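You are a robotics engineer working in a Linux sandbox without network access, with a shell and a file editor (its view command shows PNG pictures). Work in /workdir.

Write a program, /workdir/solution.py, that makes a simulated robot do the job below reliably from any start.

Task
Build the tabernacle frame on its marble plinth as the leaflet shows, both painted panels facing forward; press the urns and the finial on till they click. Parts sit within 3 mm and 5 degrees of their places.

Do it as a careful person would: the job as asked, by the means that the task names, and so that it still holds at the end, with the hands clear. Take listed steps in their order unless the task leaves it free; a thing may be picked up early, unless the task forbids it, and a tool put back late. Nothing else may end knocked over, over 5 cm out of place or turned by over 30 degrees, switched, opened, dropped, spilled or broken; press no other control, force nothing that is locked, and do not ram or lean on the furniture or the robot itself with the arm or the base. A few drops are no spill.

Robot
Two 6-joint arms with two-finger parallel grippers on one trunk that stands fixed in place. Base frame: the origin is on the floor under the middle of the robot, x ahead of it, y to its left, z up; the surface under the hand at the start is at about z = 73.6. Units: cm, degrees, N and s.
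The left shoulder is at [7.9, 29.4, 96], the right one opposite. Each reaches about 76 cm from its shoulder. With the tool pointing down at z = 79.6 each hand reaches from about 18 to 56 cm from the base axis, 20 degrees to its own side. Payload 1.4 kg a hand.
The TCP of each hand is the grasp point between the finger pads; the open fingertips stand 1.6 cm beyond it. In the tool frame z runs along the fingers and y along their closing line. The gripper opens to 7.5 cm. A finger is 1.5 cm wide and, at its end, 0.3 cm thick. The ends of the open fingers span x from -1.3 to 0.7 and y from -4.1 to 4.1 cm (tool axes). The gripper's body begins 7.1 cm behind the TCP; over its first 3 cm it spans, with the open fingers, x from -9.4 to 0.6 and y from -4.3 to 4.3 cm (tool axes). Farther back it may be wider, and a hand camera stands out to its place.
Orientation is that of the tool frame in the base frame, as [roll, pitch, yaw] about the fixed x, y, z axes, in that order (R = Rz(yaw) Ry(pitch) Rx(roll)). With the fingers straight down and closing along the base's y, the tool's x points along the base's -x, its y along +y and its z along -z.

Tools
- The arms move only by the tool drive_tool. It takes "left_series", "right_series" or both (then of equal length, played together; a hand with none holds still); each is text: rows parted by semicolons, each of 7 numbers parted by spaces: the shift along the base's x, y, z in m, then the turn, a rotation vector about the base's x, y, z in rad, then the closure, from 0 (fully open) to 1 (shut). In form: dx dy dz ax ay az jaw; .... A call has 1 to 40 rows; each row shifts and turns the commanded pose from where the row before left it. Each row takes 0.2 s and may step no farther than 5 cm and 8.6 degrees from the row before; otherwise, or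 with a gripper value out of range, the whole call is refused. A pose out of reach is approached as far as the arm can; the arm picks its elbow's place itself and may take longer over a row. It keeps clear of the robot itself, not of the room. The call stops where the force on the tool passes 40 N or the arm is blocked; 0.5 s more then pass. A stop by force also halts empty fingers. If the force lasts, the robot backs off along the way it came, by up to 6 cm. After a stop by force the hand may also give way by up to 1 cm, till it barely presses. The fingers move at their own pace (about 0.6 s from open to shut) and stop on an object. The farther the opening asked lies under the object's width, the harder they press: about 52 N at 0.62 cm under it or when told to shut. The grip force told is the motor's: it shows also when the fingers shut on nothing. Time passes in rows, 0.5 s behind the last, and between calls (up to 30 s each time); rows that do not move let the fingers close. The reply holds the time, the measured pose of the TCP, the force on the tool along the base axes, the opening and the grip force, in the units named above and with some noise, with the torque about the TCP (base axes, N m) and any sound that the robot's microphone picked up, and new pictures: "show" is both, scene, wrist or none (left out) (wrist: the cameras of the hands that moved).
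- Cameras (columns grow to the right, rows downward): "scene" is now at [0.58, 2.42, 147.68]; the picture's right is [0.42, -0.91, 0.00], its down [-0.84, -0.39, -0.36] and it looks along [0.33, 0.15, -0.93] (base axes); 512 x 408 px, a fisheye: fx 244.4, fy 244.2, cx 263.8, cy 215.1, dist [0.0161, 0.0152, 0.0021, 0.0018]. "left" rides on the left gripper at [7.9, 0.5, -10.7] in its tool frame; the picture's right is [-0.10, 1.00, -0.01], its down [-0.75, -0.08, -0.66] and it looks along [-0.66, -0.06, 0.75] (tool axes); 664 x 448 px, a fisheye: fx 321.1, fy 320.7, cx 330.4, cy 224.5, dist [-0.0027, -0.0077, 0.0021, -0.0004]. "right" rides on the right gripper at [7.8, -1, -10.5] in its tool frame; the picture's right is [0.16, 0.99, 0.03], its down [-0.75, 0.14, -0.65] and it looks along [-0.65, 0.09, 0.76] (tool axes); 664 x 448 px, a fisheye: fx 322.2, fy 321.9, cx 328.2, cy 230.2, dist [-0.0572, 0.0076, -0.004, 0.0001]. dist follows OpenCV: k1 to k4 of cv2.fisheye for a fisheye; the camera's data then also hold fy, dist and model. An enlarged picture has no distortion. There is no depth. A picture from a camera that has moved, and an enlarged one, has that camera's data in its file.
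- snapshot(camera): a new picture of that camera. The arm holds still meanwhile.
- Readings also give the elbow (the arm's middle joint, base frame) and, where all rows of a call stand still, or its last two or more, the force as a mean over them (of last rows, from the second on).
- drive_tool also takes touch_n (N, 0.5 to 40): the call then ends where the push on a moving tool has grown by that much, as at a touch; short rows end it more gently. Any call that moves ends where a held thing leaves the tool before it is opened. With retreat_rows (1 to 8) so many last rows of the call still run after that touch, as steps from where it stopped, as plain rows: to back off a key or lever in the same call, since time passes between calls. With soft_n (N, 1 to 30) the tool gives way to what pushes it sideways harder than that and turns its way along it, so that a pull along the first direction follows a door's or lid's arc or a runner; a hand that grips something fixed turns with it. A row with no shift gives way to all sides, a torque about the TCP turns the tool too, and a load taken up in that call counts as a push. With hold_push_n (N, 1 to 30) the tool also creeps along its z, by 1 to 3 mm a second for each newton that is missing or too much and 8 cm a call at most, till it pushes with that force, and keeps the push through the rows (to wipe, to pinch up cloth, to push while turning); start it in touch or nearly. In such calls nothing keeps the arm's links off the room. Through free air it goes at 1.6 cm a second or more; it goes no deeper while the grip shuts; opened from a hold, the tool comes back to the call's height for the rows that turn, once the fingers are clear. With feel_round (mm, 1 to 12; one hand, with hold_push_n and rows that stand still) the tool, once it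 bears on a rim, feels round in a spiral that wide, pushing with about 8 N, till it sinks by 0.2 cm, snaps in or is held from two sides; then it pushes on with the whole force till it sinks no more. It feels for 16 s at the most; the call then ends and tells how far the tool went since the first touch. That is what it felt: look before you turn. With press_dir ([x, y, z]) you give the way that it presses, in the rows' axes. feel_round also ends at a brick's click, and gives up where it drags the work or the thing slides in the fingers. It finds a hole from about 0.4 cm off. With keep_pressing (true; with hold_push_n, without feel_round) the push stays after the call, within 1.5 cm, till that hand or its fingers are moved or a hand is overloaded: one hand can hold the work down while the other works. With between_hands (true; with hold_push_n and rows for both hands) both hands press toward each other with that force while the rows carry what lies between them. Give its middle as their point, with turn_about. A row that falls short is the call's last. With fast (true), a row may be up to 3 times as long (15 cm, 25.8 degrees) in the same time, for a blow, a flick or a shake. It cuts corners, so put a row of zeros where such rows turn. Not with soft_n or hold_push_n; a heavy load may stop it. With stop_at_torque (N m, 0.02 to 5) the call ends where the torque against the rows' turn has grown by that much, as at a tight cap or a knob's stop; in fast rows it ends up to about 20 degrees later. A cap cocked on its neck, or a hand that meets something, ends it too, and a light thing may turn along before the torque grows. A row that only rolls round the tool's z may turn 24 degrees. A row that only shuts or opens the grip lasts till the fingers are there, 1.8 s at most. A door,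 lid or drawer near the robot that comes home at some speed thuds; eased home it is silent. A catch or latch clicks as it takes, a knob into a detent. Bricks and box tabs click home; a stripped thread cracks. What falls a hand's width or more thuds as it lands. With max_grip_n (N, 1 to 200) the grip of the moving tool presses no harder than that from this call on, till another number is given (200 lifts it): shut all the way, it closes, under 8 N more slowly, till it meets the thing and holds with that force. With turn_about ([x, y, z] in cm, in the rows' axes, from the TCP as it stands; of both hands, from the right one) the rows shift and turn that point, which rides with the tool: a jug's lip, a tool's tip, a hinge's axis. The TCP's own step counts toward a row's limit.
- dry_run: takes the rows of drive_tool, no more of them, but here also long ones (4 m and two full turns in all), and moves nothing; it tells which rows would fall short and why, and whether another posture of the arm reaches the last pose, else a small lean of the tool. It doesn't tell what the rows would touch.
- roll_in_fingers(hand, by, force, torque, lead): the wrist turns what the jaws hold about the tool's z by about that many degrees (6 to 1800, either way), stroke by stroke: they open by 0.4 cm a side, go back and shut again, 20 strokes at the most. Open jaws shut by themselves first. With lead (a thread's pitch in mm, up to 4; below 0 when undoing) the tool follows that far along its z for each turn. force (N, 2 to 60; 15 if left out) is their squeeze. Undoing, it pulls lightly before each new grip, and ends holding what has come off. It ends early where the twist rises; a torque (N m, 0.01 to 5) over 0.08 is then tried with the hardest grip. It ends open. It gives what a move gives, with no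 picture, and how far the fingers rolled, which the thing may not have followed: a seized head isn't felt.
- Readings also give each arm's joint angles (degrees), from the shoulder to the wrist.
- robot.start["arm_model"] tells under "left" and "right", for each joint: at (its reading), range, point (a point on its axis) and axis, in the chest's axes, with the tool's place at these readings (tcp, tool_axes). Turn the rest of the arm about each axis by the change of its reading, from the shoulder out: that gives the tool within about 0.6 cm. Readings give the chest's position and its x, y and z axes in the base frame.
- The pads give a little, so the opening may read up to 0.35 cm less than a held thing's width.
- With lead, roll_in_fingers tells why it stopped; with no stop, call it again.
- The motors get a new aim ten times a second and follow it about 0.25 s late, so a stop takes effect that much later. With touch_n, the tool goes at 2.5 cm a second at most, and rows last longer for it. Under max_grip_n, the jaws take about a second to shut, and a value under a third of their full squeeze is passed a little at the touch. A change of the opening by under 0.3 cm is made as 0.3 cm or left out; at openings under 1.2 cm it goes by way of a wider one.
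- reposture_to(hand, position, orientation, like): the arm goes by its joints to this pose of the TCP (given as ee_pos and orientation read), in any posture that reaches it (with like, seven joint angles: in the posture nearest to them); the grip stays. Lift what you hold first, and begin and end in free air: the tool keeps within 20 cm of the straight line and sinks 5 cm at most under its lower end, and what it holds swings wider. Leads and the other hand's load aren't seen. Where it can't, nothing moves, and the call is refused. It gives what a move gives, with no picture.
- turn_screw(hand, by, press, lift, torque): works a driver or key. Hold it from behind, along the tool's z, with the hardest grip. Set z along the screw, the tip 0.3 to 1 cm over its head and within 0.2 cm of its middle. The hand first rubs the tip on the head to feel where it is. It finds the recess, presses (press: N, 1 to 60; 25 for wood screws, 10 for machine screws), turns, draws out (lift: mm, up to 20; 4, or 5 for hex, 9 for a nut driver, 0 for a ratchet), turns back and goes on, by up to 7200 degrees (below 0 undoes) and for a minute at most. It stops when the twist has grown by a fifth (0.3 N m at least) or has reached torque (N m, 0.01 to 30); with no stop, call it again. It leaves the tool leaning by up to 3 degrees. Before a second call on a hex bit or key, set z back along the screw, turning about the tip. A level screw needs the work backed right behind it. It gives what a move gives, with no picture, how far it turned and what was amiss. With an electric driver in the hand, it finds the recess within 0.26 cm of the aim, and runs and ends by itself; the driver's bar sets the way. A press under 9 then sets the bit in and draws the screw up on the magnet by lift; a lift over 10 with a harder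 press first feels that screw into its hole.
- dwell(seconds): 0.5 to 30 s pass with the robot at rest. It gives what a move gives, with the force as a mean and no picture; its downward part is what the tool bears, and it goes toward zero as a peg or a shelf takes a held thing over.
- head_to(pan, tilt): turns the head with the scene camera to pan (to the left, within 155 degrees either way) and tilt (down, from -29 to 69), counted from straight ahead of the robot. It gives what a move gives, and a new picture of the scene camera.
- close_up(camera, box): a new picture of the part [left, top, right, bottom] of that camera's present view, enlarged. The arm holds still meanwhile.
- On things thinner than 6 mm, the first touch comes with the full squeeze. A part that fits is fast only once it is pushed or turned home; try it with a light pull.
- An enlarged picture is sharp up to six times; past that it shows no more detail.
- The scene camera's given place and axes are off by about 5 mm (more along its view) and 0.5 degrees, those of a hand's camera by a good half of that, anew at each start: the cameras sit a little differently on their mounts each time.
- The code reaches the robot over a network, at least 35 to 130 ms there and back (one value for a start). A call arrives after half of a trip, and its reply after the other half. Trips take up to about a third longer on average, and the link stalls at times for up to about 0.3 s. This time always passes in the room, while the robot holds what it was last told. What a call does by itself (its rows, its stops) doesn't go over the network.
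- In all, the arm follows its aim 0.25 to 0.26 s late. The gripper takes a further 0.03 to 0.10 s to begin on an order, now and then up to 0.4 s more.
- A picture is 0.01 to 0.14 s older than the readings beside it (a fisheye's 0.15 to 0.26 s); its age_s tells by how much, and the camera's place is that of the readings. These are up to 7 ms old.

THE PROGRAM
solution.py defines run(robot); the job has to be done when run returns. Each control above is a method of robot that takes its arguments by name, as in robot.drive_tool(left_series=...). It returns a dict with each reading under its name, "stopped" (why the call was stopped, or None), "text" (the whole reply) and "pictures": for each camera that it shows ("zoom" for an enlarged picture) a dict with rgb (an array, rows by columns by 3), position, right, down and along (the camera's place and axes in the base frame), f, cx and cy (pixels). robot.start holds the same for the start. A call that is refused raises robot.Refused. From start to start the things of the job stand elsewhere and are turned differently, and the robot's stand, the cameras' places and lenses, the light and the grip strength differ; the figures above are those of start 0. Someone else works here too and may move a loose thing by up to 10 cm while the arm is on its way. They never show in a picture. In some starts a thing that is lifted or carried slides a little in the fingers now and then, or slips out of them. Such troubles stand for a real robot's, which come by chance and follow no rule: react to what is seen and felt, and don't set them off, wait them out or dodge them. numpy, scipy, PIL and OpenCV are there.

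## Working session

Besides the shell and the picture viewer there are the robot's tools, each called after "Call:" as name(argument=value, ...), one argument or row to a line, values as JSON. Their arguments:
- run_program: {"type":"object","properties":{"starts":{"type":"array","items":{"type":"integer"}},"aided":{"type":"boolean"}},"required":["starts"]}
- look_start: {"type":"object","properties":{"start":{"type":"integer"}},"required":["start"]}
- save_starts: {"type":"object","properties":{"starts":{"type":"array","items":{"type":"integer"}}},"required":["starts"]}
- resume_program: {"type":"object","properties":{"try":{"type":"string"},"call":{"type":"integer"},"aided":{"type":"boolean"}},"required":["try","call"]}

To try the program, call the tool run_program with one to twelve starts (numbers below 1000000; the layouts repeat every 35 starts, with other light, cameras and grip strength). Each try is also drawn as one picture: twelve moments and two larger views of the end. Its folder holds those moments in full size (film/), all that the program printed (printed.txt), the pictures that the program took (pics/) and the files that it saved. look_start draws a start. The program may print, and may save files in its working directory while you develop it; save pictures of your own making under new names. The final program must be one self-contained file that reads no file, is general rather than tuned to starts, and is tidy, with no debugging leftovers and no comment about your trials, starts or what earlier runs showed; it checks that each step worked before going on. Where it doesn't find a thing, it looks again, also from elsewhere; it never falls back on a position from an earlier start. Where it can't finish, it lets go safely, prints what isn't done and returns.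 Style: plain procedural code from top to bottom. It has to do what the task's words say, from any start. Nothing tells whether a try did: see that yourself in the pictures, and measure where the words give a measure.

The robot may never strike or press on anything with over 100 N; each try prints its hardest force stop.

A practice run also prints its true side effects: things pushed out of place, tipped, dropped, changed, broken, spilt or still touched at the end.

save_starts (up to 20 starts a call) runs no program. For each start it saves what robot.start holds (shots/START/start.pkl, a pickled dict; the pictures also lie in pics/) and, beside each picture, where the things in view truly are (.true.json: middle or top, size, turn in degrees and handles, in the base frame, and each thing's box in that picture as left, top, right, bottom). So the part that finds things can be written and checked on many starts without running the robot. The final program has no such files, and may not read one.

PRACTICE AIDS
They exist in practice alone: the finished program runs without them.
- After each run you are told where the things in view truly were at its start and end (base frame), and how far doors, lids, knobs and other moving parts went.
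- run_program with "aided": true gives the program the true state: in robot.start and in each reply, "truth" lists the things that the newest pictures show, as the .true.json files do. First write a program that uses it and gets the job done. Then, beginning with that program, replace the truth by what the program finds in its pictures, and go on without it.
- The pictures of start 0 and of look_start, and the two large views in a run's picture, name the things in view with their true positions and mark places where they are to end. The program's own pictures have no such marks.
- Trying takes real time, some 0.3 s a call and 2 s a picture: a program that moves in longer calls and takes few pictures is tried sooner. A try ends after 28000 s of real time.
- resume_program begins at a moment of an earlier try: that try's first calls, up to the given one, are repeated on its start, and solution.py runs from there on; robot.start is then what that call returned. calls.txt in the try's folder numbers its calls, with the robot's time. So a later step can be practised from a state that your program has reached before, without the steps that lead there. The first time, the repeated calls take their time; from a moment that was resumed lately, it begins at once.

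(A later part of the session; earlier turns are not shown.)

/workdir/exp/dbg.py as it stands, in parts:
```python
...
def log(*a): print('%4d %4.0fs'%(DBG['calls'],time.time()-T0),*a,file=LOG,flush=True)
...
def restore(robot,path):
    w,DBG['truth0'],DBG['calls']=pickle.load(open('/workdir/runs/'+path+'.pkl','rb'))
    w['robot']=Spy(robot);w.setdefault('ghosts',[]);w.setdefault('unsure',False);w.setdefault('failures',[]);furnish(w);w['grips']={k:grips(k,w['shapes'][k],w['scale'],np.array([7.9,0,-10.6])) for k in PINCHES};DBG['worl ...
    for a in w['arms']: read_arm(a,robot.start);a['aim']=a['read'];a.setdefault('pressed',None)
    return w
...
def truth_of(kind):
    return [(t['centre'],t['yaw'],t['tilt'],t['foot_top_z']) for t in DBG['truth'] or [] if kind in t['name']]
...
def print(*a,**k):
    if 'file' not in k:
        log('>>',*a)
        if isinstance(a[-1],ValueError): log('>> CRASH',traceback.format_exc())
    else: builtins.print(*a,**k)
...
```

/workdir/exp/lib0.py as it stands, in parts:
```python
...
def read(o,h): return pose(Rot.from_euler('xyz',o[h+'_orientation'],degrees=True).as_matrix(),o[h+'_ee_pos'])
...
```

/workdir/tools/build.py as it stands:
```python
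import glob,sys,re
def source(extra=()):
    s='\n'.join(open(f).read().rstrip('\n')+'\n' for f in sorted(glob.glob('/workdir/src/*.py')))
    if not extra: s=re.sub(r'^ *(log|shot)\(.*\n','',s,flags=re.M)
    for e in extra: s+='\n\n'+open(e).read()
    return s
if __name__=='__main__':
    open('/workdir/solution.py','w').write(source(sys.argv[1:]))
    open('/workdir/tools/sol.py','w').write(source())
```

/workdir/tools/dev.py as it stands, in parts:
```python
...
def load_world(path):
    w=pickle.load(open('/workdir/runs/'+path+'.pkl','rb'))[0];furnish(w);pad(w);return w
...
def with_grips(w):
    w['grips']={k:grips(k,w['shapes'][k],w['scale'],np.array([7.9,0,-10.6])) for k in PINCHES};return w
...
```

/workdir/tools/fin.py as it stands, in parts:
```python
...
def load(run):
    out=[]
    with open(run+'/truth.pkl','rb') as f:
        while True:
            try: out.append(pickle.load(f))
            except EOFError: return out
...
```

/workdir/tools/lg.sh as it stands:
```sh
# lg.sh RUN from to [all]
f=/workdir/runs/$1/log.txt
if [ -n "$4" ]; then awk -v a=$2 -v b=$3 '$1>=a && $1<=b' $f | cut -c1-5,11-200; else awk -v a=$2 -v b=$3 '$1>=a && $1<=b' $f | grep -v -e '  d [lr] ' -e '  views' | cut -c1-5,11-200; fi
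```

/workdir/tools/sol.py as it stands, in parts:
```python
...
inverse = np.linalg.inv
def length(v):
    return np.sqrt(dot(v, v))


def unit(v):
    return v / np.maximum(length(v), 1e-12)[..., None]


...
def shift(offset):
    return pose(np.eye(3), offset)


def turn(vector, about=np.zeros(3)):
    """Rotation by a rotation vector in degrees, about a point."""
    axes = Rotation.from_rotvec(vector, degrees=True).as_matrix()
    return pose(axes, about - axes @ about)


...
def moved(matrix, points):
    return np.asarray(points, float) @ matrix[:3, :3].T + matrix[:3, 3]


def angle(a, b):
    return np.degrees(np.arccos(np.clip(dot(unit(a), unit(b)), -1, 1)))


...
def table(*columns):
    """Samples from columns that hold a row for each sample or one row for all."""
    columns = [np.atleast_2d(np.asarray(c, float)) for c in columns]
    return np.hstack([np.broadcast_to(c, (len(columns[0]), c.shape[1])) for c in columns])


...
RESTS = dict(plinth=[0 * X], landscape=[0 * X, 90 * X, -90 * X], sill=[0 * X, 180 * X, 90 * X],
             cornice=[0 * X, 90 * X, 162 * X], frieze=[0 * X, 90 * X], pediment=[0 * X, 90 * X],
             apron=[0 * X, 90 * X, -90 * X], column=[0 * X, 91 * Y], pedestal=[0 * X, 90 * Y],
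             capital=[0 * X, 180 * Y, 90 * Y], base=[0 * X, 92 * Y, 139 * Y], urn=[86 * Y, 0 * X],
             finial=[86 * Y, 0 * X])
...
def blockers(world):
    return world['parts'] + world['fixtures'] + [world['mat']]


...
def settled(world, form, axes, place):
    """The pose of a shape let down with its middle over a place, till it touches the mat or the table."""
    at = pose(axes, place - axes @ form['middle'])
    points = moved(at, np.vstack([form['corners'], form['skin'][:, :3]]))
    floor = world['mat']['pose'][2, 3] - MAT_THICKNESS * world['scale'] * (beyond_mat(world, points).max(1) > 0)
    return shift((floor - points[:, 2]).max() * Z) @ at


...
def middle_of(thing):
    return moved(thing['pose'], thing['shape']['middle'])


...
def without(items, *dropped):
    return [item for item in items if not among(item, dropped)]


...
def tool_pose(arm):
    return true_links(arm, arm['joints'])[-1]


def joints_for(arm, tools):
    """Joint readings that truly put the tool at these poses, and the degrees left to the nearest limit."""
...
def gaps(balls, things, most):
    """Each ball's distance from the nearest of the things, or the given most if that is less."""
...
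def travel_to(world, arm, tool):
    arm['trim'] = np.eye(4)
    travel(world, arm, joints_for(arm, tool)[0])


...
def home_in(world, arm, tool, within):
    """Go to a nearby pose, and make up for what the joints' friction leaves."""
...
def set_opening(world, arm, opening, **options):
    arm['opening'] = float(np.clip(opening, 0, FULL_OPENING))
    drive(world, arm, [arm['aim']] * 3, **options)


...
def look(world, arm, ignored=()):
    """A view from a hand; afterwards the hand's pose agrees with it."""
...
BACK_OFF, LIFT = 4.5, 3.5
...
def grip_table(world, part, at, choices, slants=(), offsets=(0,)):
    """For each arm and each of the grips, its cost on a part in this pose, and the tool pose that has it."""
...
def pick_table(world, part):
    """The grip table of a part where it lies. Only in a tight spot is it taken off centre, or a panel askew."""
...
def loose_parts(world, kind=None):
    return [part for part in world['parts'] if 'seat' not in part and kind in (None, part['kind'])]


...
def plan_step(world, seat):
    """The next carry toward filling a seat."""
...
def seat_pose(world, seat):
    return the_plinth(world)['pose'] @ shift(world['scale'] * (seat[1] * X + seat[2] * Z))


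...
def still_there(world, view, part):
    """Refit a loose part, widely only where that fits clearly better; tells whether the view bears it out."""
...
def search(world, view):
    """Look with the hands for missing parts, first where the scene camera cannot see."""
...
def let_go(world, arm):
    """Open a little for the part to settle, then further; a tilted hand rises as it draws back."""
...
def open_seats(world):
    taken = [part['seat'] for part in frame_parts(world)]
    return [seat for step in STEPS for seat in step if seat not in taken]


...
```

```bash
cd /workdir/tools; cat > t.py <<'E'
from dev import *
import re
def pegs(run,kind):
    out=[];last=None
    for l in open('/workdir/runs/%s/log.txt'%run):
        if ' dump ' in l: last=int(l.split()[0])
        m=re.search(r'== (\w+) (\S+) (\w+) (\w+) w(\S+) tilt (\d+) (\d+)',l)
        if m and m[1]==kind and float(m[5])<.85: out.append(last)
    return out
for run in '041_start96 043_start45 043_start120 046_start55 047_start117 047_start118 048_start115 048_start126 050_start141'.split():
  for c in pegs(run,'base')[:1]:
    w=with_grips(load_world('%s/w%04d'%(run,c)));w['failures']=[]
    seat=[s for s in open_seats(w) if s[0]=='base'][0]
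    ch=w['grips']['base'];body=(ch[1]>1)
    g,_=grip_table(w,loose_parts(w,'base')[0],seat_pose(w,seat),ch)
    for p in loose_parts(w,'base'):
        a,_=pick_table(w,p)
        print(run,c,middle_of(p),'tilt %.0f'%angle(p['pose'][:3,2],Z),'r %.0f'%min(length((middle_of(p)-x['foot'])[:2]) for x in w['arms']),'goal',g[:,body].min(1),'pick',a[:,body].min(1),'both',(a+g+ch[2])[:,body].min(1),'peg',a[:,~body].min(1),(a+g+ch[2])[:,~body].min(1),[(o['kind'],round(float(gaps(table(middle_of(p),1.5),[o],9)[0]),1)) for o in w['parts'] if o is not p and gaps(table(middle_of(p),0),[o],9)[0]<6],flush=True)
E
time python t.py; bash lg.sh 048_start126 130 175 | cut -c1-200 | grep -E "==|>>|held"| head -20
```

```text
041_start96 250 [ 60.32 -14.48  75.89] tilt 0 r 56 goal [2.98 3.66] pick [inf inf] both [inf inf] peg [  inf 27.54] [  inf 38.41] [('landscape', 2.8)]
043_start45 214 [ 61.66 -14.3   76.89] tilt 0 r 58 goal [2.93 3.71] pick [inf inf] both [inf inf] peg [  inf 17.43] [  inf 29.44] [('landscape', 2.2)]
043_start120 571 [42.32 28.45 76.19] tilt 92 r 36 goal [3.52 6.55] pick [0.39  inf] both [inf inf] peg [1.13  inf] [14.14   inf] []
046_start55 299 [ 37.95 -22.38  75.19] tilt 92 r 33 goal [3.21 4.16] pick [1.31 0.35] both [inf inf] peg [ inf 0.65] [  inf 12.02] []
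047_start117 207 [ 55.15 -37.42  76.34] tilt 0 r 50 goal [3.61 2.96] pick [inf inf] both [inf inf] peg [ inf 4.05] [  inf 14.77] [('landscape', 2.2)]
047_start118 254 [ 71.44 -15.73  77.15] tilt 0 r 67 goal [2.9  3.15] pick [inf inf] both [inf inf] peg [  inf 17.95] [  inf 28.82] []
048_start115 219 [ 62.99 -14.2   77.18] tilt 0 r 59 goal [2.93 3.67] pick [inf inf] both [inf inf] peg [  inf 20.05] [  inf 31.84] [('landscape', 2.2)]
048_start126 215 [ 65.73 -29.99  76.09] tilt 0 r 60 goal [2.95 2.98] pick [inf inf] both [inf inf] peg [  inf 14.93] [  inf 24.74] [('landscape', 2.6)]
050_start141 240 [63.13 -2.95 75.89] tilt 0 r 63 goal [2.9  3.44] pick [  inf 15.43] both [  inf 20.12] peg [ inf 2.65] [  inf 13.26] [('finial', 1.4)]
 133    held pedestal m0.97 [ 0.06 -0.02 -0.04] [-0.02  0.2   0.19] w 3.46
 136    held pedestal m0.94 [ 0.06 -0.01  0.97] [ 0.32 -2.92 -0.1 ] w 3.43
 139    held pedestal m0.94 [ 0.  0. -0.] [ 0.  0. -0.] w 3.43
 142    held pedestal m0.94 [-0. -0. -0.] [ 0. -0.  0.] w 3.43
 145    held pedestal m0.94 [ 0.  0. -0.] [-0. -0. -0.] w 3.43
 148    held pedestal m0.95 [-0. -0.  0.] [-0. -0.  0.] w 3.43
 157  == sill 7 left True w4.8 tilt 0 0
 167    held sill m0.99 [-0.05  0.05  0.04] [ 0.18 -0.1   0.13] w 4.72
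 171    held sill m0.98 [0. 0. 0.] [0. 0. 0.] w 4.72
 174    held sill m0.98 [ 0. -0.  0.] [ 0.  0. -0.] w 4.72
real	0m9.573s
user	0m13.606s
sys	0m0.276s
```

```bash
cd /workdir/tools; cat ../src/62_body.py; cat > pegstat.py <<'E'
# pegstat.py FIRSTRUN : how short pegs sat in the fingers
from dev import *
import re
for f in sorted(glob.glob('/workdir/runs/0*_start*/log.txt')):
    run=f.split('/')[-2]
    if int(run[:3])<int(sys.argv[1]): continue
    L=open(f).read().split('\n');ks=sorted(int(x[-8:-4]) for x in glob.glob('/workdir/runs/%s/k*.pkl'%run))
    for i,l in enumerate(L):
        m=re.search(r'== (\w+) (\S+) (\w+) (\w+) w(\S+) tilt (\d+) (\d+)',l)
        if m and m[1] in('base','pediment','cornice') and float(m[5])<.85:
            j=next(k for k in range(i+1,len(L)) if 'held ' in L[k] or '>>' in L[k] or ' dump ' in L[k])
            ds=[x for x in L[i:j] if '   d ' in x]
            z=next((k for k,x in enumerate(ds) if re.search(r'F 3 \[[-0. ]*\]',x)),None)
            if z is None: continue
            txt=[re.search(r'miss (\[.*?\])',x)[1] for x in ds[z-1:z+1]]
            out=''
            if 'held ' in L[j] and '>>' not in L[j]:
                c=int(L[j].split()[0]);c2=next(k for k in ks if k>c)
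                w=pickle.load(open('/workdir/runs/%s/k%04d.pkl'%(run,c2),'rb'))[0]
                h=[a['held'] for a in w['arms'] if a['held']]
                if h:
                    T=inverse(h[0]['in_hand']);pts=moved(T,np.array([[.55,0,1.7],[-.55,0,1.7]]));pt=pts[pts[:,2].argmin()]
                    pt=pt-[np.sign(pt[0])*3.4*w['scale']*(m[1]=='cornice'),0,dict(base=1.6,pediment=3.6,cornice=1)[m[1]]*w['scale']]
                    out='h %.2f fwd %.2f w%s'%(pt[2],pt@unit(T[:3,2]*[1,1,0]),L[j].split()[-1])
            else: out=L[j].split('>>')[-1][:50]
            print(run[:3],run[9:],m[1],m[6],*txt,out)
E
python pegstat.py 41
```

```text
# ---------------------------------------------------------------- clearance
# The arms are covered with balls (x, y, z, radius); the fingers' balls are tight, the others generous.

def beads(a, b, radius, count):
    return table(np.linspace(a, b, count), radius)


def finger_balls():
    rows = []
    for z in (1.52, 1.25, 0.85, 0.35, -0.3, -1.1, -2, -3.2, -4.6, -6):
        low, high, thick = (np.interp(z, FINGER_SECTIONS[:, 0], column) for column in FINGER_SECTIONS.T[1:])
        rows.append(beads((low + thick / 2, thick / 2, z), (high - thick / 2, thick / 2, z), thick / 2, 4))
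    return np.vstack(rows)


# Along a finger: z, its range in x, and its thickness.
FINGER_SECTIONS = np.array([(-6, -9.2, 1.1, 3), (-4.8, -8.5, 1.1, 3), (-3.4, -4.4, 1, 2.9), (-2, -3.2, 0.95, 2),
                            (0, -1.6, 0.75, 1.1), (1.7, -0.55, 0.55, 0.3)])
FINGER_SHAPES = {side: shape([piece([np.array([(x, side * y, z) for z, low, high, thick in FINGER_SECTIONS
                                               for x in (low, high) for y in (0, thick)])])]) for side in ENDS}
FINGER = finger_balls()
PALM = np.vstack([beads((-8.2, y, -8), (-0.6, y, -8), 2.1, 4) for y in (-2.8, -0.9, 0.9, 2.8)]
                 + [beads((-7.4, 0, -11.5), (-4.4, 0, -11.5), 3.7, 2)])
LINK_BALLS = [beads(-5 * Z, 0 * Z, 5.5, 2), beads(4 * Z, 26.4 * Z, 5.2, 6), beads((-5.8, 0, 1.4), 25.2 * Z, 4.4, 7),
              np.vstack([beads((-3, 0, 3.5), (-7.5, 0, 7.4), 4, 3)]), beads(-Z, 2 * Z, 3.9, 2)]


def placed_balls(poses, balls):
    centres = balls[:, :3] @ np.swapaxes(poses[..., :3, :3], -1, -2) + poses[..., None, :3, 3]
    return np.concatenate([centres, np.broadcast_to(balls[:, 3:], centres.shape[:-1] + (1,))], -1)


def hand_balls(arm, opening):
    finger = FINGER + [0, opening / 2, 0, 0]
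    camera = moved(arm['mount'], -1.0 * Z)
    return np.vstack([finger, finger * [1, -1, 1, 1], PALM, beads((0, 0, -11.3), camera, 1.1, 6), [[*camera, 2.5]]])


def arm_balls(arm, joints, opening):
    links = true_links(arm, joints)
    return np.concatenate([placed_balls(link, balls) for link, balls in zip(links, LINK_BALLS)]
                          + [placed_balls(links[-1], hand_balls(arm, opening))], -2)


def gaps(balls, things, most):
    """Each ball's distance from the nearest of the things, or the given most if that is less."""
    centres, radii = np.ascontiguousarray(balls.reshape(-1, 4)[:, :3].T), balls[..., 3].ravel()
    found = np.full(len(radii), float(most))
    low, high = centres - radii - most, centres + radii + most
    for thing in things:
        form, corners = thing['shape'], moved(thing['pose'], thing['shape']['corners'])
        overlap = (low < corners.max(0)[:, None]) & (high > corners.min(0)[:, None])
        near = np.flatnonzero(overlap[0] & overlap[1] & overlap[2])
        local = thing['pose'][:3, :3].T @ (centres[:, near] - thing['pose'][:3, 3:])
        for planes, box in zip(form['planes'], form['boxes'][..., None]) if len(near) else ():
            apart = np.sqrt((np.maximum(np.maximum(box[0] - local, local - box[1]), 0) ** 2).sum(0))
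            nearer = np.flatnonzero(apart - radii[near] < found[near])
            by_planes = (planes[:, :3] @ local[:, nearer] + planes[:, 3:]).max(0)
            apart = np.where(by_planes > 0, np.maximum(by_planes, apart[nearer]), by_planes)
            found[near[nearer]] = np.minimum(found[near[nearer]], apart - radii[near[nearer]])
    return found.reshape(balls.shape[:-1])


def ball_gaps(balls, others, most):
    flat = balls.reshape(-1, 4)
    apart, nearest = cKDTree(others[:, :3]).query(flat[:, :3], distance_upper_bound=most + 11)
    return np.minimum(apart - np.append(others[:, 3], 0)[nearest] - flat[:, 3], most).reshape(balls.shape[:-1])
041 101 pediment 50 [ 0.08  0.03 -0.11] [ 0.06 -0.08 -0.07] h -0.10 fwd 0.17 w0.63
041 73 pediment 40 [-0.1  -0.04 -0.19] [ 0.16 -0.02  0.09] h -0.01 fwd 0.00 w0.61
041 90 cornice 40 [ 0.06 -0.    0.1 ] [-0.01  0.01  0.  ] h 0.20 fwd -0.13 w0.63
041 96 base 46 [-0.08  0.02 -0.09] [0.28 0.24 0.64] h 0.27 fwd 0.05 w0.59
043 120 base 37 [ 0.1  -0.03  0.05] [0.2  0.01 0.14]  Setback: the fingers missed the base
043 120 base 37 [-0.06  0.09 -0.08] [ 0.15 -0.12  0.11]  Setback: the fingers missed the base
043 120 base 37 [-0.04 -0.05 -0.11] [ 0.06 -0.05 -0.11]  Setback: the fingers missed the base
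043 125 cornice 40 [ 0.06 -0.01 -0.07] [-0.01  0.01 -0.01] h 0.02 fwd -0.10 w0.64
043 45 base 51 [ 0.08  0.03 -0.12] [ 0.36 -0.02  1.04]  Setback: the fingers missed the base
043 45 base 34 [-0.05 -0.02  0.08] [ 0.01 -0.02 -0.04]  Setback: the fingers missed the base
043 45 base 37 [ 0.01 -0.08  0.  ] [ 0.06 -0.09  0.11]  Setback: the fingers missed the base
043 45 cornice 20 [-0.09 -0.01 -0.1 ] [0.08 0.01 0.03] h 0.04 fwd -0.46 w0.66
043 45 pediment 45 [ 0.03  0.04 -0.19] [-0.07  0.07  0.02] h -0.10 fwd 0.00 w0.62
043 61 base 34 [ 0.07 -0.01  0.22] [ 0.28  0.05 -0.06] h 0.48 fwd -0.34 w0.57
046 55 base 37 [-0.06  0.06 -0.13] [ 0.03  0.   -0.01] h 0.16 fwd 0.29 w0.59
046 55 cornice 40 [-0.05 -0.03 -0.  ] [ 0.   -0.01  0.  ] h 0.13 fwd -0.19 w0.64
046 58 cornice 30 [-0.02  0.03 -0.03] [-0.06 -0.04 -0.09] h 0.07 fwd -0.46 w0.65
046 58 pediment 40 [ 0.01  0.01 -0.14] [0.08 0.02 0.05] h -0.08 fwd -0.03 w0.59
046 62 pediment 30 [ 0.04  0.07 -0.23] [0.24 0.07 0.38] h 0.17 fwd 0.04 w0.59
047 117 base 45 [-0.01  0.   -0.12] [-0.05 -0.02 -0.07] h -0.09 fwd -0.10 w0.58
047 118 base 50 [ 0.03 -0.05 -0.05] [-0.01 -0.01  0.04] h 0.11 fwd -0.01 w0.61
048 115 base 35 [ 0.06 -0.07  0.28] [0.1  0.01 0.  ] h 0.42 fwd -0.17 w0.65
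048 115 cornice 20 [-0.01 -0.   -0.14] [ 0.01 -0.08  0.01] h -0.03 fwd -0.48 w0.65
048 115 pediment 45 [ 0.03  0.04 -0.01] [-0.03  0.02  0.02] h 0.11 fwd 0.01 w0.61
048 126 base 30 [ 0.05  0.03 -0.13] [-0.05 -0.03  0.04]  Setback: the fingers missed the base
048 133 cornice 20 [ 0.1  -0.05  0.05] [0.03 0.01 0.02] h 0.17 fwd -0.25 w0.63
048 133 pediment 30 [-0.04 -0.04 -0.28] [0.28 0.11 0.38] h 0.17 fwd -0.10 w0.57
049 143 pediment 40 [0.03 0.06 0.12] [0. 0. 0.] 
049 143 pediment 40 [ 0.07  0.01 -0.1 ] [-0.03 -0.05 -0.01] h -0.07 fwd -0.06 w0.62
049 160 cornice 40 [0.03 0.04 0.04] [0.14 0.03 0.08] h 0.22 fwd 0.04 w0.63
049 163 cornice 30 [ 0.06 -0.04  0.05] [ 0.12 -0.01  0.02] h 0.23 fwd -0.11 w0.64
049 163 pediment 40 [0.01 0.04 0.  ] [-0.01  0.06 -0.08] h -0.01 fwd -0.05 w0.6
049 167 pediment 30 [-0.03  0.   -0.28] [ 0.12 -0.01  0.46] h 0.26 fwd -0.15 w0.58
049 171 pediment 50 [ 0.08 -0.02 -0.01] [ 0.02 -0.01  0.  ] h 0.09 fwd 0.08 w0.62
050 141 base 45 [ 0.08 -0.07 -0.09] [-0.03  0.12  0.01] h 0.07 fwd -0.21 w0.61
050 154 pediment 30 [ 0.08  0.04 -0.07] [-0.08 -0.12  0.05] h -0.03 fwd -0.14 w0.59
053 165 pediment 40 [-0.03  0.08 -0.07] [-0.05 -0.04 -0.04] h -0.03 fwd -0.12 w0.6
053 172 pediment 40 [0.03 0.01 0.13] [0.19 0.25 0.2 ]  Setback: the fingers missed the pediment
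053 173 cornice 30 [-0.02 -0.01 -0.11] [ 0.05  0.04 -0.01] h -0.08 fwd -0.24 w0.67
053 173 pediment 40 [-0.01  0.04 -0.03] [-0.01 -0.01 -0.01] h -0.06 fwd -0.07 w0.61
```

```bash
cd /workdir/runs; python - <<'E'
import glob,re,collections
n=0
for f in sorted(glob.glob('0[345]*_start*/log.txt')):
    run=f.split('/')[0]
    L=open(f).read().split('\n')
    n+=len(L)>900
    for i,l in enumerate(L):
        if '>>' in l and 'left the tool' in l:
            j=max(k for k in range(i) if ' == ' in L[k]) if any(' == ' in x for x in L[:i]) else None
            if j is None: continue
            held=sum('held ' in x for x in L[j:i-2])
            d=[x for x in L[j:i] if '   d ' in x][-1:]
            nxt=next((x for x in L[i:] if ' find ' in x),'')
            print(run,L[j].split('==')[1].strip(),'| looks',held,re.search(r'row \d+',l)[0],re.search(r'd \w \w \d+ \[.*?\]',d[0])[0] if d else '','|',nxt.split(']',1)[-1][:60])
print(n)
E
```

```text
032_start15 apron 26 left True w0.8 tilt 21 0 | looks 0 row 7 d l F 7 [-0.   -0.01  3.5 ] |  [('apron', 0.72, 0)] missing []
032_start19 cornice 9 left True w5.2 tilt 20 20 | looks 0 row 4 d l F 4 [ 0.27 -0.05  0.78] |  [('cornice', 0.88, 0)] missing []
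033_start20 apron 26 left True w0.7 tilt 21 0 | looks 0 row 7 d l F 7 [0.   0.02 3.5 ] |  [('apron', 0.86, 0)] missing []
034_start71 cornice 9 left True w5.5 tilt 20 20 | looks 2 row 10 d l F 4 [0. 0. 0.] |  [('cornice', 0.93, 0)] missing []
035_start38 apron 24 right False w0.8 tilt 44 40 | looks 0 row 6 d r F 6 [-0.05  0.28  2.65] |  [('apron', 0.55, 90)] missing []
035_start79 cornice 9 left True w5.2 tilt 20 20 | looks 0 row 5 d l F 5 [0.34 0.11 1.09] |  [('cornice', 0.93, 0)] missing []
035_start84 sill 15 left True w5.0 tilt 30 30 | looks 2 row 11 d l F 4 [-0.  0. -0.] |  [('sill', 0.87, 0)] missing []
041_start101 sill 8 left True w5.1 tilt 10 10 | looks 2 row 12 d l F 4 [ 0. -0.  0.] |  [('sill', 0.51, 180)] missing []
041_start101 sill 8 left True w5.1 tilt 10 10 | looks 0 row 7 d l F 7 [0.03 0.   3.51] |  [('sill', 0.99, 0)] missing []
041_start85 apron 38 left False w0.8 tilt 41 40 | looks 0 row 4 d l T 4 [ 0.13 -0.07  0.43] |  [('apron', 0.87, 0)] missing []
041_start85 apron 45 left False w0.8 tilt 41 40 | looks 0 row 4 d l T 4 [ 0.11 -0.08  0.47] | 
042_start120 apron 41 left False w0.8 tilt 31 30 | looks 0 row 4 d l T 4 [ 0.18 -0.09  0.41] |  [('apron', 0.86, 0)] missing []
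042_start120 apron 41 left False w0.8 tilt 31 30 | looks 2 row 6 d l F 6 [0.01 0.01 2.5 ] |  [('apron', 0.86, 0)] missing []
042_start120 apron 43 left False w0.8 tilt 40 40 | looks 0 row 4 d l T 4 [ 0.09 -0.06  0.41] |  [('apron', 0.85, 0)] missing []
043_start120 apron 41 left False w0.8 tilt 31 30 | looks 0 row 15 d l T 38 [0.01 0.   2.8 ] |  [('apron', 0.88, 0)] missing []
043_start120 sill 9 left True w4.9 tilt 0 0 | looks 0 row 6 d l F 7 [ 0.02 -0.01  3.75] |  [('sill', 0.98, 0)] missing []
043_start85 apron 40 left False w0.8 tilt 31 30 | looks 0 row 32 d l T 38 [ 0.01 -0.    2.8 ] |  [('apron', 0.79, 0)] missing []
043_start85 apron 40 left False w0.8 tilt 31 30 | looks 2 row 5 d l F 6 [ 0.01 -0.    2.5 ] |  [('apron', 0.79, 0)] missing []
043_start85 apron 47 left False w0.8 tilt 31 30 | looks 0 row 4 d l F 4 [0.03 0.23 0.9 ] |  [('apron', 0.58, 0)] missing []
043_start93 apron 46 left False w0.8 tilt 51 50 | looks 0 row 34 d l T 38 [0.01 0.   2.81] |  [('apron', 0.85, 0)] missing []
043_start93 apron 47 left False w0.8 tilt 41 40 | looks 0 row 6 d l F 6 [0.04 0.06 2.91] |  [('apron', 0.74, 0)] missing []
043_start93 apron 66 left False w0.8 tilt 41 40 | looks 2 row 5 d l F 5 [0.07 0.64 0.91] |  [('apron', 0.72, 0)] missing []
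044_start58 apron 70 left False w0.8 tilt 33 30 | looks 0 row 4 d l T 4 [1.   0.26 1.23] |  [('apron', 0.58, 0)] missing []
048_start124 frieze 8 left True w3.5 tilt 10 10 | looks 2 row 5 d l F 4 [-0. -0.  0.] |  [('frieze', 0.95, 0)] missing []
049_start143 pediment 22 left True w0.8 tilt 40 40 | looks 0 row 5 d l F 5 [ 0.22 -0.06  1.13] |  [('pediment', 0.88, 0)] missing []
049_start155 apron 55 left False w0.8 tilt 33 30 | looks 0 row 4 d l T 4 [-0.74 -0.37 -0.19] |  [('frieze', 0.82, 0)] missing []
049_start155 finial 77 right False w1.9 tilt 44 34 | looks 0 row 3 d r F 3 [0. 0. 0.] |  [('finial', 0.91, 86)] missing []
050_start141 landscape 8 right False w1.0 tilt 20 20 | looks 1 row 6 d r F 36 [-21.19   4.38   0.53] |  [('landscape', 0.94, 0)] missing []
58
```

```bash
cd /workdir/tools
cat > cover.py <<'E'
# cover.py N kinds... : share of fallen poses from which the part gets to its seat
from dev import *
def dumps(run,kind):
    return [int(l.split()[0]) for l in open('/workdir/runs/%s/log.txt'%run) if l.rstrip().endswith('dump '+kind)]
runs=[r.split('/')[-1] for r in sorted(glob.glob('/workdir/runs/05[03]_start*'))]
N=int(sys.argv[1])
for kind in sys.argv[2:]:
    for rest in RESTS[kind][1:]:
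        rng=np.random.default_rng(1);out=[];t0=time.time()
        for run in runs[:N]:
            c=dumps(run,kind)
            if not c: continue
            w=with_grips(load_world('%s/w%04d'%(run,c[0])));w['failures']=[]
            seat=[s for s in open_seats(w) if s[0]==kind][0]
            ps=loose_parts(w,kind);p=ps[0];w['parts']=without(w['parts'],*ps[1:]);m=middle_of(p)
            for k in range(200):
                p['pose']=settled(w,p['shape'],(turn(rng.uniform(0,360)*Z)@turn(rest))[:3,:3],m+rng.normal(size=3)*(2+k/20))
                if gaps(table(moved(p['pose'],p['shape']['skin'][:,:3]),0),without(blockers(w),p,w['mat']),1).min()>.2: break
            r=min(length((middle_of(p)-x['foot'])[:2]) for x in w['arms']);res='X';cost=None
            for n in range(6):
                try: mv=plan_step(w,seat)
                except Setback: break
                cost=cost or mv['cost']
                mv['part']['pose']=mv['place']
                if mv['final']: res='%d:%.0f'%(n+1,cost);break
            out.append('%s@%.0f'%(res,r))
        print(kind,rest,' '.join(out),'%.0fs'%(time.time()-t0),flush=True)
E
export OMP_NUM_THREADS=1 OPENBLAS_NUM_THREADS=1; (timeout 560 python cover.py 8 pediment sill cornice frieze > /tmp/a.txt 2>&1 & sleep 3; timeout 560 python cover.py 8 column pedestal capital base > /tmp/b.txt 2>&1; wait); cat /tmp/a.txt /tmp/b.txt
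```

```text
pediment [90.  0.  0.] X@62 X@50 X@62 X@64 X@58 1:23@43 X@43 2:43@49 9s
sill [180.   0.   0.] X@35 X@29 X@30 X@33 X@34 X@31 X@45 X@24 41s
sill [90.  0.  0.] X@33 X@27 X@28 X@33 X@35 X@30 X@43 X@24 10s
cornice [90.  0.  0.] X@49 1:21@38 X@49 X@51 1:21@48 1:26@33 1:21@22 2:39@42 8s
cornice [162.   0.   0.] X@49 X@36 X@48 X@52 X@44 X@33 X@25 X@35 6s
frieze [90.  0.  0.] X@39 X@29 2:61@39 1:34@45 1:33@44 1:31@62 2:45@27 2:59@30 17s
column [ 0. 91.  0.] 2:28@41 2:22@42 2:20@52 1:30@56 1:13@48 1:25@43 2:22@43 1:24@45 21s
pedestal [ 0. 90.  0.] 2:19@36 2:20@38 1:18@58 1:19@44 1:17@32 1:23@25 2:18@33 1:14@38 21s
capital [  0. 180.   0.] X@46 X@34 X@37 X@49 X@37 X@40 X@40 X@34 7s
capital [ 0. 90.  0.] 1:34@46 2:18@34 1:14@37 2:28@49 1:17@37 1:25@40 1:22@40 1:22@34 8s
base [ 0. 92.  0.] 2:22@25 1:19@39 2:25@34 1:20@34 2:26@24 2:27@48 1:18@24 1:19@30 16s
base [  0. 139.   0.] 2:23@25 2:24@39 2:26@34 2:28@34 2:29@24 2:24@48 2:25@24 2:26@30 26s
```

```bash
cd /workdir; cat > exp/e5.py <<'E'
def run(robot):
    w=restore(robot,'053_start172/w0484')
    seat=open_seats(w)[0];mv=plan_step(w,seat);part,arm=mv['part'],mv['arm']
    approach=inverse(part['pose'])@mv['tool'];arm['opening']=2.8
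    travel_to(w,arm,mv['tool']@shift(-BACK_OFF*Z))
    for k,(dz,narrow) in enumerate([(0,1),(-.3,1),(-.3,0),(-.45,1),(.25,1),(.35,1),(.4,1),(.45,1),(.5,1),(.55,1),(.6,1),(.35,1),(.4,1),(.45,1),(.5,1),(.55,1),(.3,1),(.4,1),(.5,1)]):
        if not still_there(w,look(w,arm),part): log('gone');break
        home_in(w,arm,part['pose']@approach@shift(-BACK_OFF*Z),0.5)
        home_in(w,arm,part['pose']@approach@shift(-0.4*Z),0.4)
        still_there(w,look(w,arm),part)
        if narrow: set_opening(w,arm,1.85)
        T=shift(dz*Z)@part['pose']@approach
        home_in(w,arm,T,0.15);m0=(tool_pose(arm)-T)[:3,3];t0=truth_of('pediment');w0=arm['width']
        set_opening(w,arm,0,max_grip_n=5);m1=(tool_pose(arm)-T)[:3,3];w1=arm['width'];t1=truth_of('pediment')
        try: set_opening(w,arm,0,max_grip_n=200)
        except Setback as e: log('>>',e)
        m2=(tool_pose(arm)-T)[:3,3];w2=arm['width'];t2=truth_of('pediment')
        log('EXP',dz,narrow,m0,w0,t0[0][:3],'|',m1,w1,t1[0][:3],'|',m2,w2,t2[0][:3])
        let_go(w,arm)
        if t2[0][2]>45: break
E
python tools/build.py exp/dbg.py exp/e5.py
```

```text
(no output)
```

Call:
resume_program(
  try="053_start172",
  call=484,
  aided=true,
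)

```text
start 172: the program ran to its end; ended at 1391 s after 260 calls; force stops 0; side effects: none; picture: runs/054_start172/film.png
truly, at the start (base frame, cm): marble plinth middle [46.8, -5.0, 76.5], turned -87.0 degrees; blue pedestal middle [34.3, -46.4, 77.4], turned 100.0 degrees; column base middle [37.4, -21.9, 76.2], turned 120.0 degrees; red column middle [45.7, -31.3, 80.5], turned 86.0 degrees; column capital middle [28.6, -29.9, 75.8], turned 98.0 degrees; blue pedestal middle [52.9, -42.7, 77.4], turned -44.0 degrees; column base middle [37.2, -1.8, 76.2], turned 160.0 degrees; red column middle [44.1, -38.3, 80.5], turned -140.0 degrees; column capital middle [54.9, -19.6, 75.8], turned 94.0 degrees; blue apron panel middle [54.3, -2.4, 76.7], turned 74.0 degrees; gilt sill middle [32.1, 7.8, 75.6], turned -99.0 degrees; landscape panel middle [52.8, -36.7, 81.2], turned 156.0 degrees; blue frieze middle [37.5, 32.4, 76.9], turned -117.0 degrees; gilt cornice middle [50.6, 31.8, 75.9], turned -148.0 degrees; gilt pediment middle [61.2, 27.0, 77.1], turned -90.0 degrees; gilt urn middle [32.5, -8.1, 76.1], turned -124.0 degrees
truly, at the end (base frame, cm): marble plinth middle [46.8, -5.0, 76.5], turned -87.0 degrees; blue pedestal middle [46.5, 2.0, 79.2], turned -87.0 degrees; column base middle [47.1, -12.1, 82.0], turned -118.0 degrees; red column middle [47.1, -12.1, 87.8], turned 133.0 degrees; column capital middle [46.6, 2.0, 91.7], turned 92.0 degrees; blue pedestal middle [47.1, -12.0, 79.2], turned 3.0 degrees; column base middle [46.5, 2.0, 82.0], turned -156.0 degrees; red column middle [46.5, 2.0, 87.8], turned -133.0 degrees; column capital middle [47.1, -12.1, 91.7], turned -178.0 degrees; gilt sill middle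 [46.8, -5.1, 80.3], turned -87.0 degrees; landscape panel middle [46.8, -5.1, 86.2], turned -87.0 degrees; blue frieze middle [46.8, -5.1, 94.3], turned 92.0 degrees; gilt cornice middle [46.8, -5.1, 95.3], turned 92.0 degrees; gilt pediment middle [62.5, 26.1, 77.1], turned -91.0 degrees; gilt urn middle [32.5, -8.1, 76.1], turned -124.0 degrees; gilt urn middle [29.0, -23.5, 76.1], turned -39.0 degrees
```

```bash
cd /workdir; grep -E "EXP|>>|gone" runs/054_start172/log.txt | cut -c11-260
```

```text
 EXP 0 1 [ 0.15  0.02 -0.01] 1.82 ([61.2, 27.0, 77.1], -90.0, 0) | [-0.05  0.   -0.12] 0.65 ([61.1, 26.9, 77.1], -90.0, 1) | [-0.06  0.   -0.12] 0.58 ([61.1, 26.9, 77.1], -90.0, 1)
 EXP -0.3 1 [-0.06  0.    0.09] 1.87 ([61.1, 26.9, 77.1], -90.0, 0) | [ 0.09 -0.08  0.09] 0.6 ([61.1, 26.9, 77.1], -90.0, 0) | [ 0.09 -0.08  0.09] 0.6 ([61.1, 26.9, 77.1], -90.0, 0)
 EXP -0.3 0 [ 0.1  -0.05  0.08] 2.81 ([61.1, 26.9, 77.1], -90.0, 0) | [ 0.22 -0.04  0.08] 0.67 ([61.0, 26.9, 77.1], -91.0, 0) | [ 0.22 -0.04  0.07] 0.6 ([61.0, 26.9, 77.1], -91.0, 0)
 EXP -0.45 1 [0.12 0.01 0.18] 1.9 ([61.0, 26.9, 77.1], -91.0, 0) | [ 0.24 -0.08  0.2 ] 0.67 ([61.0, 26.9, 77.1], -91.0, 0) | [ 0.23 -0.1   0.19] 0.58 ([61.0, 26.9, 77.1], -91.0, 0)
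 EXP 0.25 1 [ 0.03 -0.    0.05] 1.87 ([61.0, 26.9, 77.1], -91.0, 0) | [ 0.17 -0.02  0.04] 0.0 ([61.5, 26.6, 77.1], -89.0, 0) | [ 0.17 -0.02  0.04] 0.0 ([61.5, 26.6, 77.1], -89.0, 0)
 EXP 0.35 1 [0.11 0.06 0.07] 1.9 ([61.5, 26.6, 77.1], -89.0, 0) | [0.09 0.04 0.04] 0.0 ([61.5, 26.6, 77.1], -89.0, 0) | [0.09 0.04 0.06] 0.0 ([61.5, 26.6, 77.1], -89.0, 0)
 EXP 0.4 1 [-0.03 -0.07  0.07] 1.9 ([61.5, 26.6, 77.1], -89.0, 0) | [ 0.05 -0.04 -0.02] 0.0 ([61.5, 26.5, 77.1], -90.0, 0) | [ 0.05 -0.04 -0.01] 0.0 ([61.5, 26.5, 77.1], -90.0, 0)
 EXP 0.45 1 [-0.02  0.02 -0.03] 1.9 ([61.5, 26.5, 77.1], -90.0, 0) | [-0.03  0.01  0.03] 0.0 ([61.5, 26.5, 77.1], -90.0, 0) | [-0.03  0.01  0.03] 0.0 ([61.5, 26.5, 77.1], -90.0, 0)
 EXP 0.5 1 [-0.06 -0.02 -0.08] 1.8 ([61.5, 26.5, 77.1], -90.0, 0) | [-0.06 -0.   -0.09] 0.0 ([61.5, 26.5, 77.1], -90.0, 0) | [-0.06 -0.   -0.09] 0.0 ([61.5, 26.5, 77.1], -90.0, 0)
 EXP 0.55 1 [-0.02  0.01  0.01] 1.9 ([61.5, 26.5, 77.1], -90.0, 0) | [-0.04 -0.01 -0.02] 0.0 ([61.5, 26.5, 77.1], -90.0, 0) | [-0.04 -0.01 -0.02] 0.0 ([61.5, 26.5, 77.1], -90.0, 0)
 EXP 0.6 1 [-0.03  0.11 -0.09] 1.9 ([61.5, 26.5, 77.1], -90.0, 0) | [-0.02  0.05 -0.11] 0.0 ([61.5, 26.5, 77.1], -90.0, 0) | [-0.02  0.05 -0.11] 0.0 ([61.5, 26.5, 77.1], -90.0, 0)
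 EXP 0.35 1 [ 0.03  0.02 -0.02] 1.9 ([61.5, 26.5, 77.1], -90.0, 0) | [ 0.16 -0.    0.11] 0.0 ([62.4, 26.2, 77.1], -92.0, 0) | [ 0.16 -0.    0.11] 0.0 ([62.4, 26.2, 77.1], -92.0, 0)
 EXP 0.4 1 [ 0.04 -0.11  0.02] 1.9 ([62.4, 26.2, 77.1], -92.0, 0) | [ 0.04 -0.13 -0.07] 0.0 ([62.4, 26.2, 77.1], -92.0, 0) | [ 0.04 -0.13 -0.07] 0.0 ([62.4, 26.2, 77.1], -92.0, 0)
 EXP 0.45 1 [0.06 0.11 0.06] 1.9 ([62.4, 26.2, 77.1], -92.0, 0) | [0.17 0.06 0.12] 0.0 ([62.4, 26.2, 77.1], -92.0, 0) | [0.17 0.06 0.12] 0.0 ([62.4, 26.2, 77.1], -92.0, 0)
 EXP 0.5 1 [0.08 0.03 0.08] 1.9 ([62.4, 26.2, 77.1], -92.0, 0) | [ 0.09 -0.01  0.1 ] 0.0 ([62.4, 26.2, 77.1], -92.0, 0) | [ 0.09 -0.01  0.1 ] 0.0 ([62.4, 26.2, 77.1], -92.0, 0)
 EXP 0.55 1 [ 0.08 -0.04 -0.05] 1.9 ([62.4, 26.2, 77.1], -92.0, 0) | [-0.09 -0.09 -0.04] 0.0 ([62.4, 26.2, 77.1], -92.0, 0) | [-0.09 -0.09 -0.04] 0.0 ([62.4, 26.2, 77.1], -92.0, 0)
 EXP 0.3 1 [0.08 0.05 0.02] 1.9 ([62.4, 26.2, 77.1], -92.0, 0) | [0.15 0.07 0.08] 0.0 ([62.5, 26.2, 77.1], -91.0, 0) | [0.15 0.07 0.08] 0.0 ([62.5, 26.2, 77.1], -91.0, 0)
 EXP 0.4 1 [0.02 0.04 0.02] 1.9 ([62.5, 26.2, 77.1], -91.0, 0) | [ 0.08 -0.01 -0.  ] 0.0 ([62.5, 26.1, 77.1], -91.0, 0) | [ 0.08 -0.01 -0.  ] 0.0 ([62.5, 26.1, 77.1], -91.0, 0)
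 EXP 0.5 1 [-0.02  0.06 -0.06] 1.9 ([62.5, 26.1, 77.1], -91.0, 0) | [ 0.03  0.06 -0.03] 0.0 ([62.5, 26.1, 77.1], -91.0, 0) | [ 0.03  0.06 -0.03] 0.0 ([62.5, 26.1, 77.1], -91.0, 0)
```

```bash
cd /workdir/tools
cat > t.py <<'E'
from dev import *
import re
for run,c in (('048_start115',219),('048_start126',215),('041_start96',250),('047_start117',207),('047_start118',254)):
    w=with_grips(load_world('%s/w%04d'%(run,c)));w['failures']=[]
    seat=[s for s in open_seats(w) if s[0]=='base'][0]
    mv=plan_step(w,seat);p=mv['part']
    A=inverse(p['pose'])@mv['tool']
    print(run,mv['cost'],'slant',np.degrees(np.arcsin(A[2,1])),'off',A[:3,3]@A[:3,1],'slope',angle(mv['grip'][:3,2],-Z),joints_for(mv['arm'],mv['tool']))
E
python t.py; bash lg.sh 048_start126 215 228 all | cut -c1-150;  bash lg.sh 048_start115 219 236 all | cut -c1-150; grep -A3 "== base" ../runs/048_start126/log.txt ../runs/048_start115/log.txt | grep "=="
```

```text
048_start115 37.84234800283431 slant 5.499999999999999 off -0.07226116998940142 slope 34.99999999999998 (array([  28.53,   79.19,   32.96,   59.36,  124.8 , -114.43]), array(3.57))
048_start126 30.736663137153897 slant 5.5 off 0.3236514180180701 slope 29.99999999999998 (array([-10.84,  70.26,  50.46,  41.76,  65.73, 114.85]), array(3.15))
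041_start96 44.40640548020194 slant 11.0 off 0.19665742278447898 slope 50.00000000000001 (array([  5.11,  67.7 ,  51.02,  41.63,  39.4 , -56.15]), array(16.08))
047_start117 20.769592588565512 slant -1.092766399944529e-21 off 2.895159575215873e-15 slope 45.000000000000014 (array([  1.51,  49.7 ,  86.24,  24.39, 131.43,  59.71]), array(46.57))
047_start118 34.81744459074317 slant 5.39346628757965e-23 off 5.025493652731564e-15 slope 50.00000000000001 (array([  8.67,  68.82,  52.62,   9.  ,  72.14, -12.21]), array(26.02))
 215     seen [0.59 0.27 0.21 0.27] [ 0.03 -0.02  0.01] [ 0.16 -0.12 -0.  ] 1 1
 215  dump base
 216        d l F 25 [-13.15  13.01  49.68] miss [ 0.16 -0.24  0.25] 0.3 [ 2.  1. -1.] [ 18. -34.  74.  50.  92.  -0.] 
 216  == base 31 right True w0.7 tilt 30 30
 218        d r F 45 [ 37.37  -8.77 -54.06] miss [-0.07 -0.27  0.18] 1.1 [-8.  2. -0.] [-13.  63.  55.  46.  66. 113.] 
 219    look right [-13.  63.  54.  46.  66. 112.] m0.94 d0.32 a0.20
 220        d r F 8 [ 1.51  2.04 -3.39] miss [-0.11  0.13  0.23] 0.1 [-6.  1.  1.] [-11.  69.  52.  42.  66. 115.] 
 221    look right [-11.  69.  52.  42.  66. 115.] m0.94 d0.07 a0.21
 222        d r F 4 [ 0.24  0.02 -0.63] miss [ 0.19 -0.02 -0.05] 0.3 [-8.  1.  2.] [-11.  71.  49.  42.  65. 115.] 
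 223        d r F 4 [-0.19  0.02  0.05] miss [ 0.05  0.03 -0.13] 0.4 [ 6. -2. -1.] [-11.  71.  49.  42.  65. 115.] 
 224        d r F 3 [0. 0. 0.] miss [-0.05 -0.03  0.04] 0.2 [ 3. -1. -0.] [-11.  71.  50.  42.  65. 114.] 
 225        d r F 3 [0. 0. 0.] miss [0. 0. 0.] 0.0 [ 3. -1.  0.] [-11.  71.  50.  42.  65. 114.] 
 225  >> Setback: the fingers missed the base
 226        d r F 4 [-0.  0. -0.] miss [ 0. -0.  0.] 0.0 [ 3. -1. -0.] [-11.  71.  50.  42.  65. 114.] 
 227        d r F 4 [-0.  0. -0.] miss [ 0. -0.  0.] 0.0 [ 3. -1. -0.] [-11.  71.  50.  42.  65. 114.] 
 228        d r F 3 [0. 0. 0.] miss [-0.03  0.04  0.07] 0.3 [-2.  0.  0.] [-11.  71.  49.  43.  65. 115.] 
 219     seen [0.47 0.22 0.14 0.37] [-0.01 -0.01 -0.  ] [ 0.08 -0.07 -0.  ] 0 1
 219  dump base
 219  == base 38 right True w0.8 tilt 35 35
 221        d r F 62 [ 33.64  11.68 -53.41] miss [0.05 0.17 0.49] 1.0 [10.  7. -1.] [  31.   73.   35.   65.  124. -111.] 
 222    look right [  31.   74.   34.   65.  125. -111.] m0.83 d0.39 a0.49
 223        d r F 4 [ 0.07 -0.65 -0.24] miss [-0.08  0.05 -0.48] 0.5 [ 5.  4. -1.] [  31.   74.   36.   64.  125. -112.] 
 224        d r F 7 [ 1.7  -1.7  -2.91] miss [-0.03 -0.01  0.51] 0.4 [-9. -5.  1.] [  28.   77.   36.   59.  126. -115.] 
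 225        d r F 4 [ 0.03  0.01 -0.51] miss [ 0.22 -0.   -0.01] 0.4 [-7. -4.  1.] [  28.   79.   33.   60.  126. -114.] 
 226    look right [  28.   79.   33.   60.  126. -114.] m0.88 d0.57 a0.41
 227        d r F 4 [-0.22 -0.3  -0.08] miss [-0.17 -0.01 -0.56] 0.5 [ 8.  6. -2.] [  28.   77.   37.   58.  125. -115.] 
 228        d r F 4 [0.17 0.01 0.56] miss [-0.11 -0.04 -0.15] 0.2 [ 4.  3. -2.] [  28.   77.   37.   57.  125. -115.] 
 229        d r F 4 [0.11 0.04 0.15] miss [ 0.06 -0.07  0.28] 0.1 [-4. -2. -0.] [  28.   77.   37.   58.  125. -115.] 
 230        d r F 3 [0. 0. 0.] miss [0.1  0.01 0.  ] 0.4 [ 2.  2. -1.] [  28.   77.   36.   58.  125. -115.] 
 231        d r F 3 [0. 0. 0.] miss [0. 0. 0.] 0.0 [ 3.  2. -0.] [  28.   77.   36.   58.  125. -115.] 
 232        d r F 7 [-0.   -0.03  3.49] miss [-0.12 -0.14 -0.53] 0.3 [-4. -2. -1.] [  28.   74.   34.   63.  125. -115.] 
 233        d r F 3 [0. 0. 0.] miss [0. 0. 0.] 0.0 [-1. -0. -1.] [  28.   74.   34.   63.  125. -115.] 
 234    look right [  28.   75.   34.   63.  125. -115.] m0.91 d0.53 a0.38
 234    views [array([ 0.86, 40.74])] [0.58 0.5  0.6  0.71] 4
 234    held base m0.86 [0.04 0.13 0.06] [ 3.84 -0.07  2.89] w 0.65
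 235        d r F 4 [ 0.   -0.03 -0.04] miss [-0.    0.03  0.04] 0.1 [-1. -1. -1.] [  28.   74.   34.   63.  125. -115.] 
 235  >> Setback: the grip on the base no longer suits its seat
 236        d r F 4 [ 0. -0. -0.] miss [0. 0. 0.] 0.0 [-1. -0. -1.] [  28.   74.   34.   63.  125. -115.] 
../runs/048_start126/log.txt: 191  387s == base 10 left True w2.8 tilt 5 5
../runs/048_start126/log.txt: 216  435s == base 31 right True w0.7 tilt 30 30
../runs/048_start126/log.txt: 262  509s == base 12 right True w2.8 tilt 35 35
../runs/048_start115/log.txt: 167  385s == base 17 right False w3.0 tilt 0 0
../runs/048_start115/log.txt: 191  432s == base 10 left True w3.0 tilt 5 5
../runs/048_start115/log.txt: 219  483s == base 38 right True w0.8 tilt 35 35
../runs/048_start115/log.txt: 262  552s == base 10 left True w3.0 tilt 5 5
```

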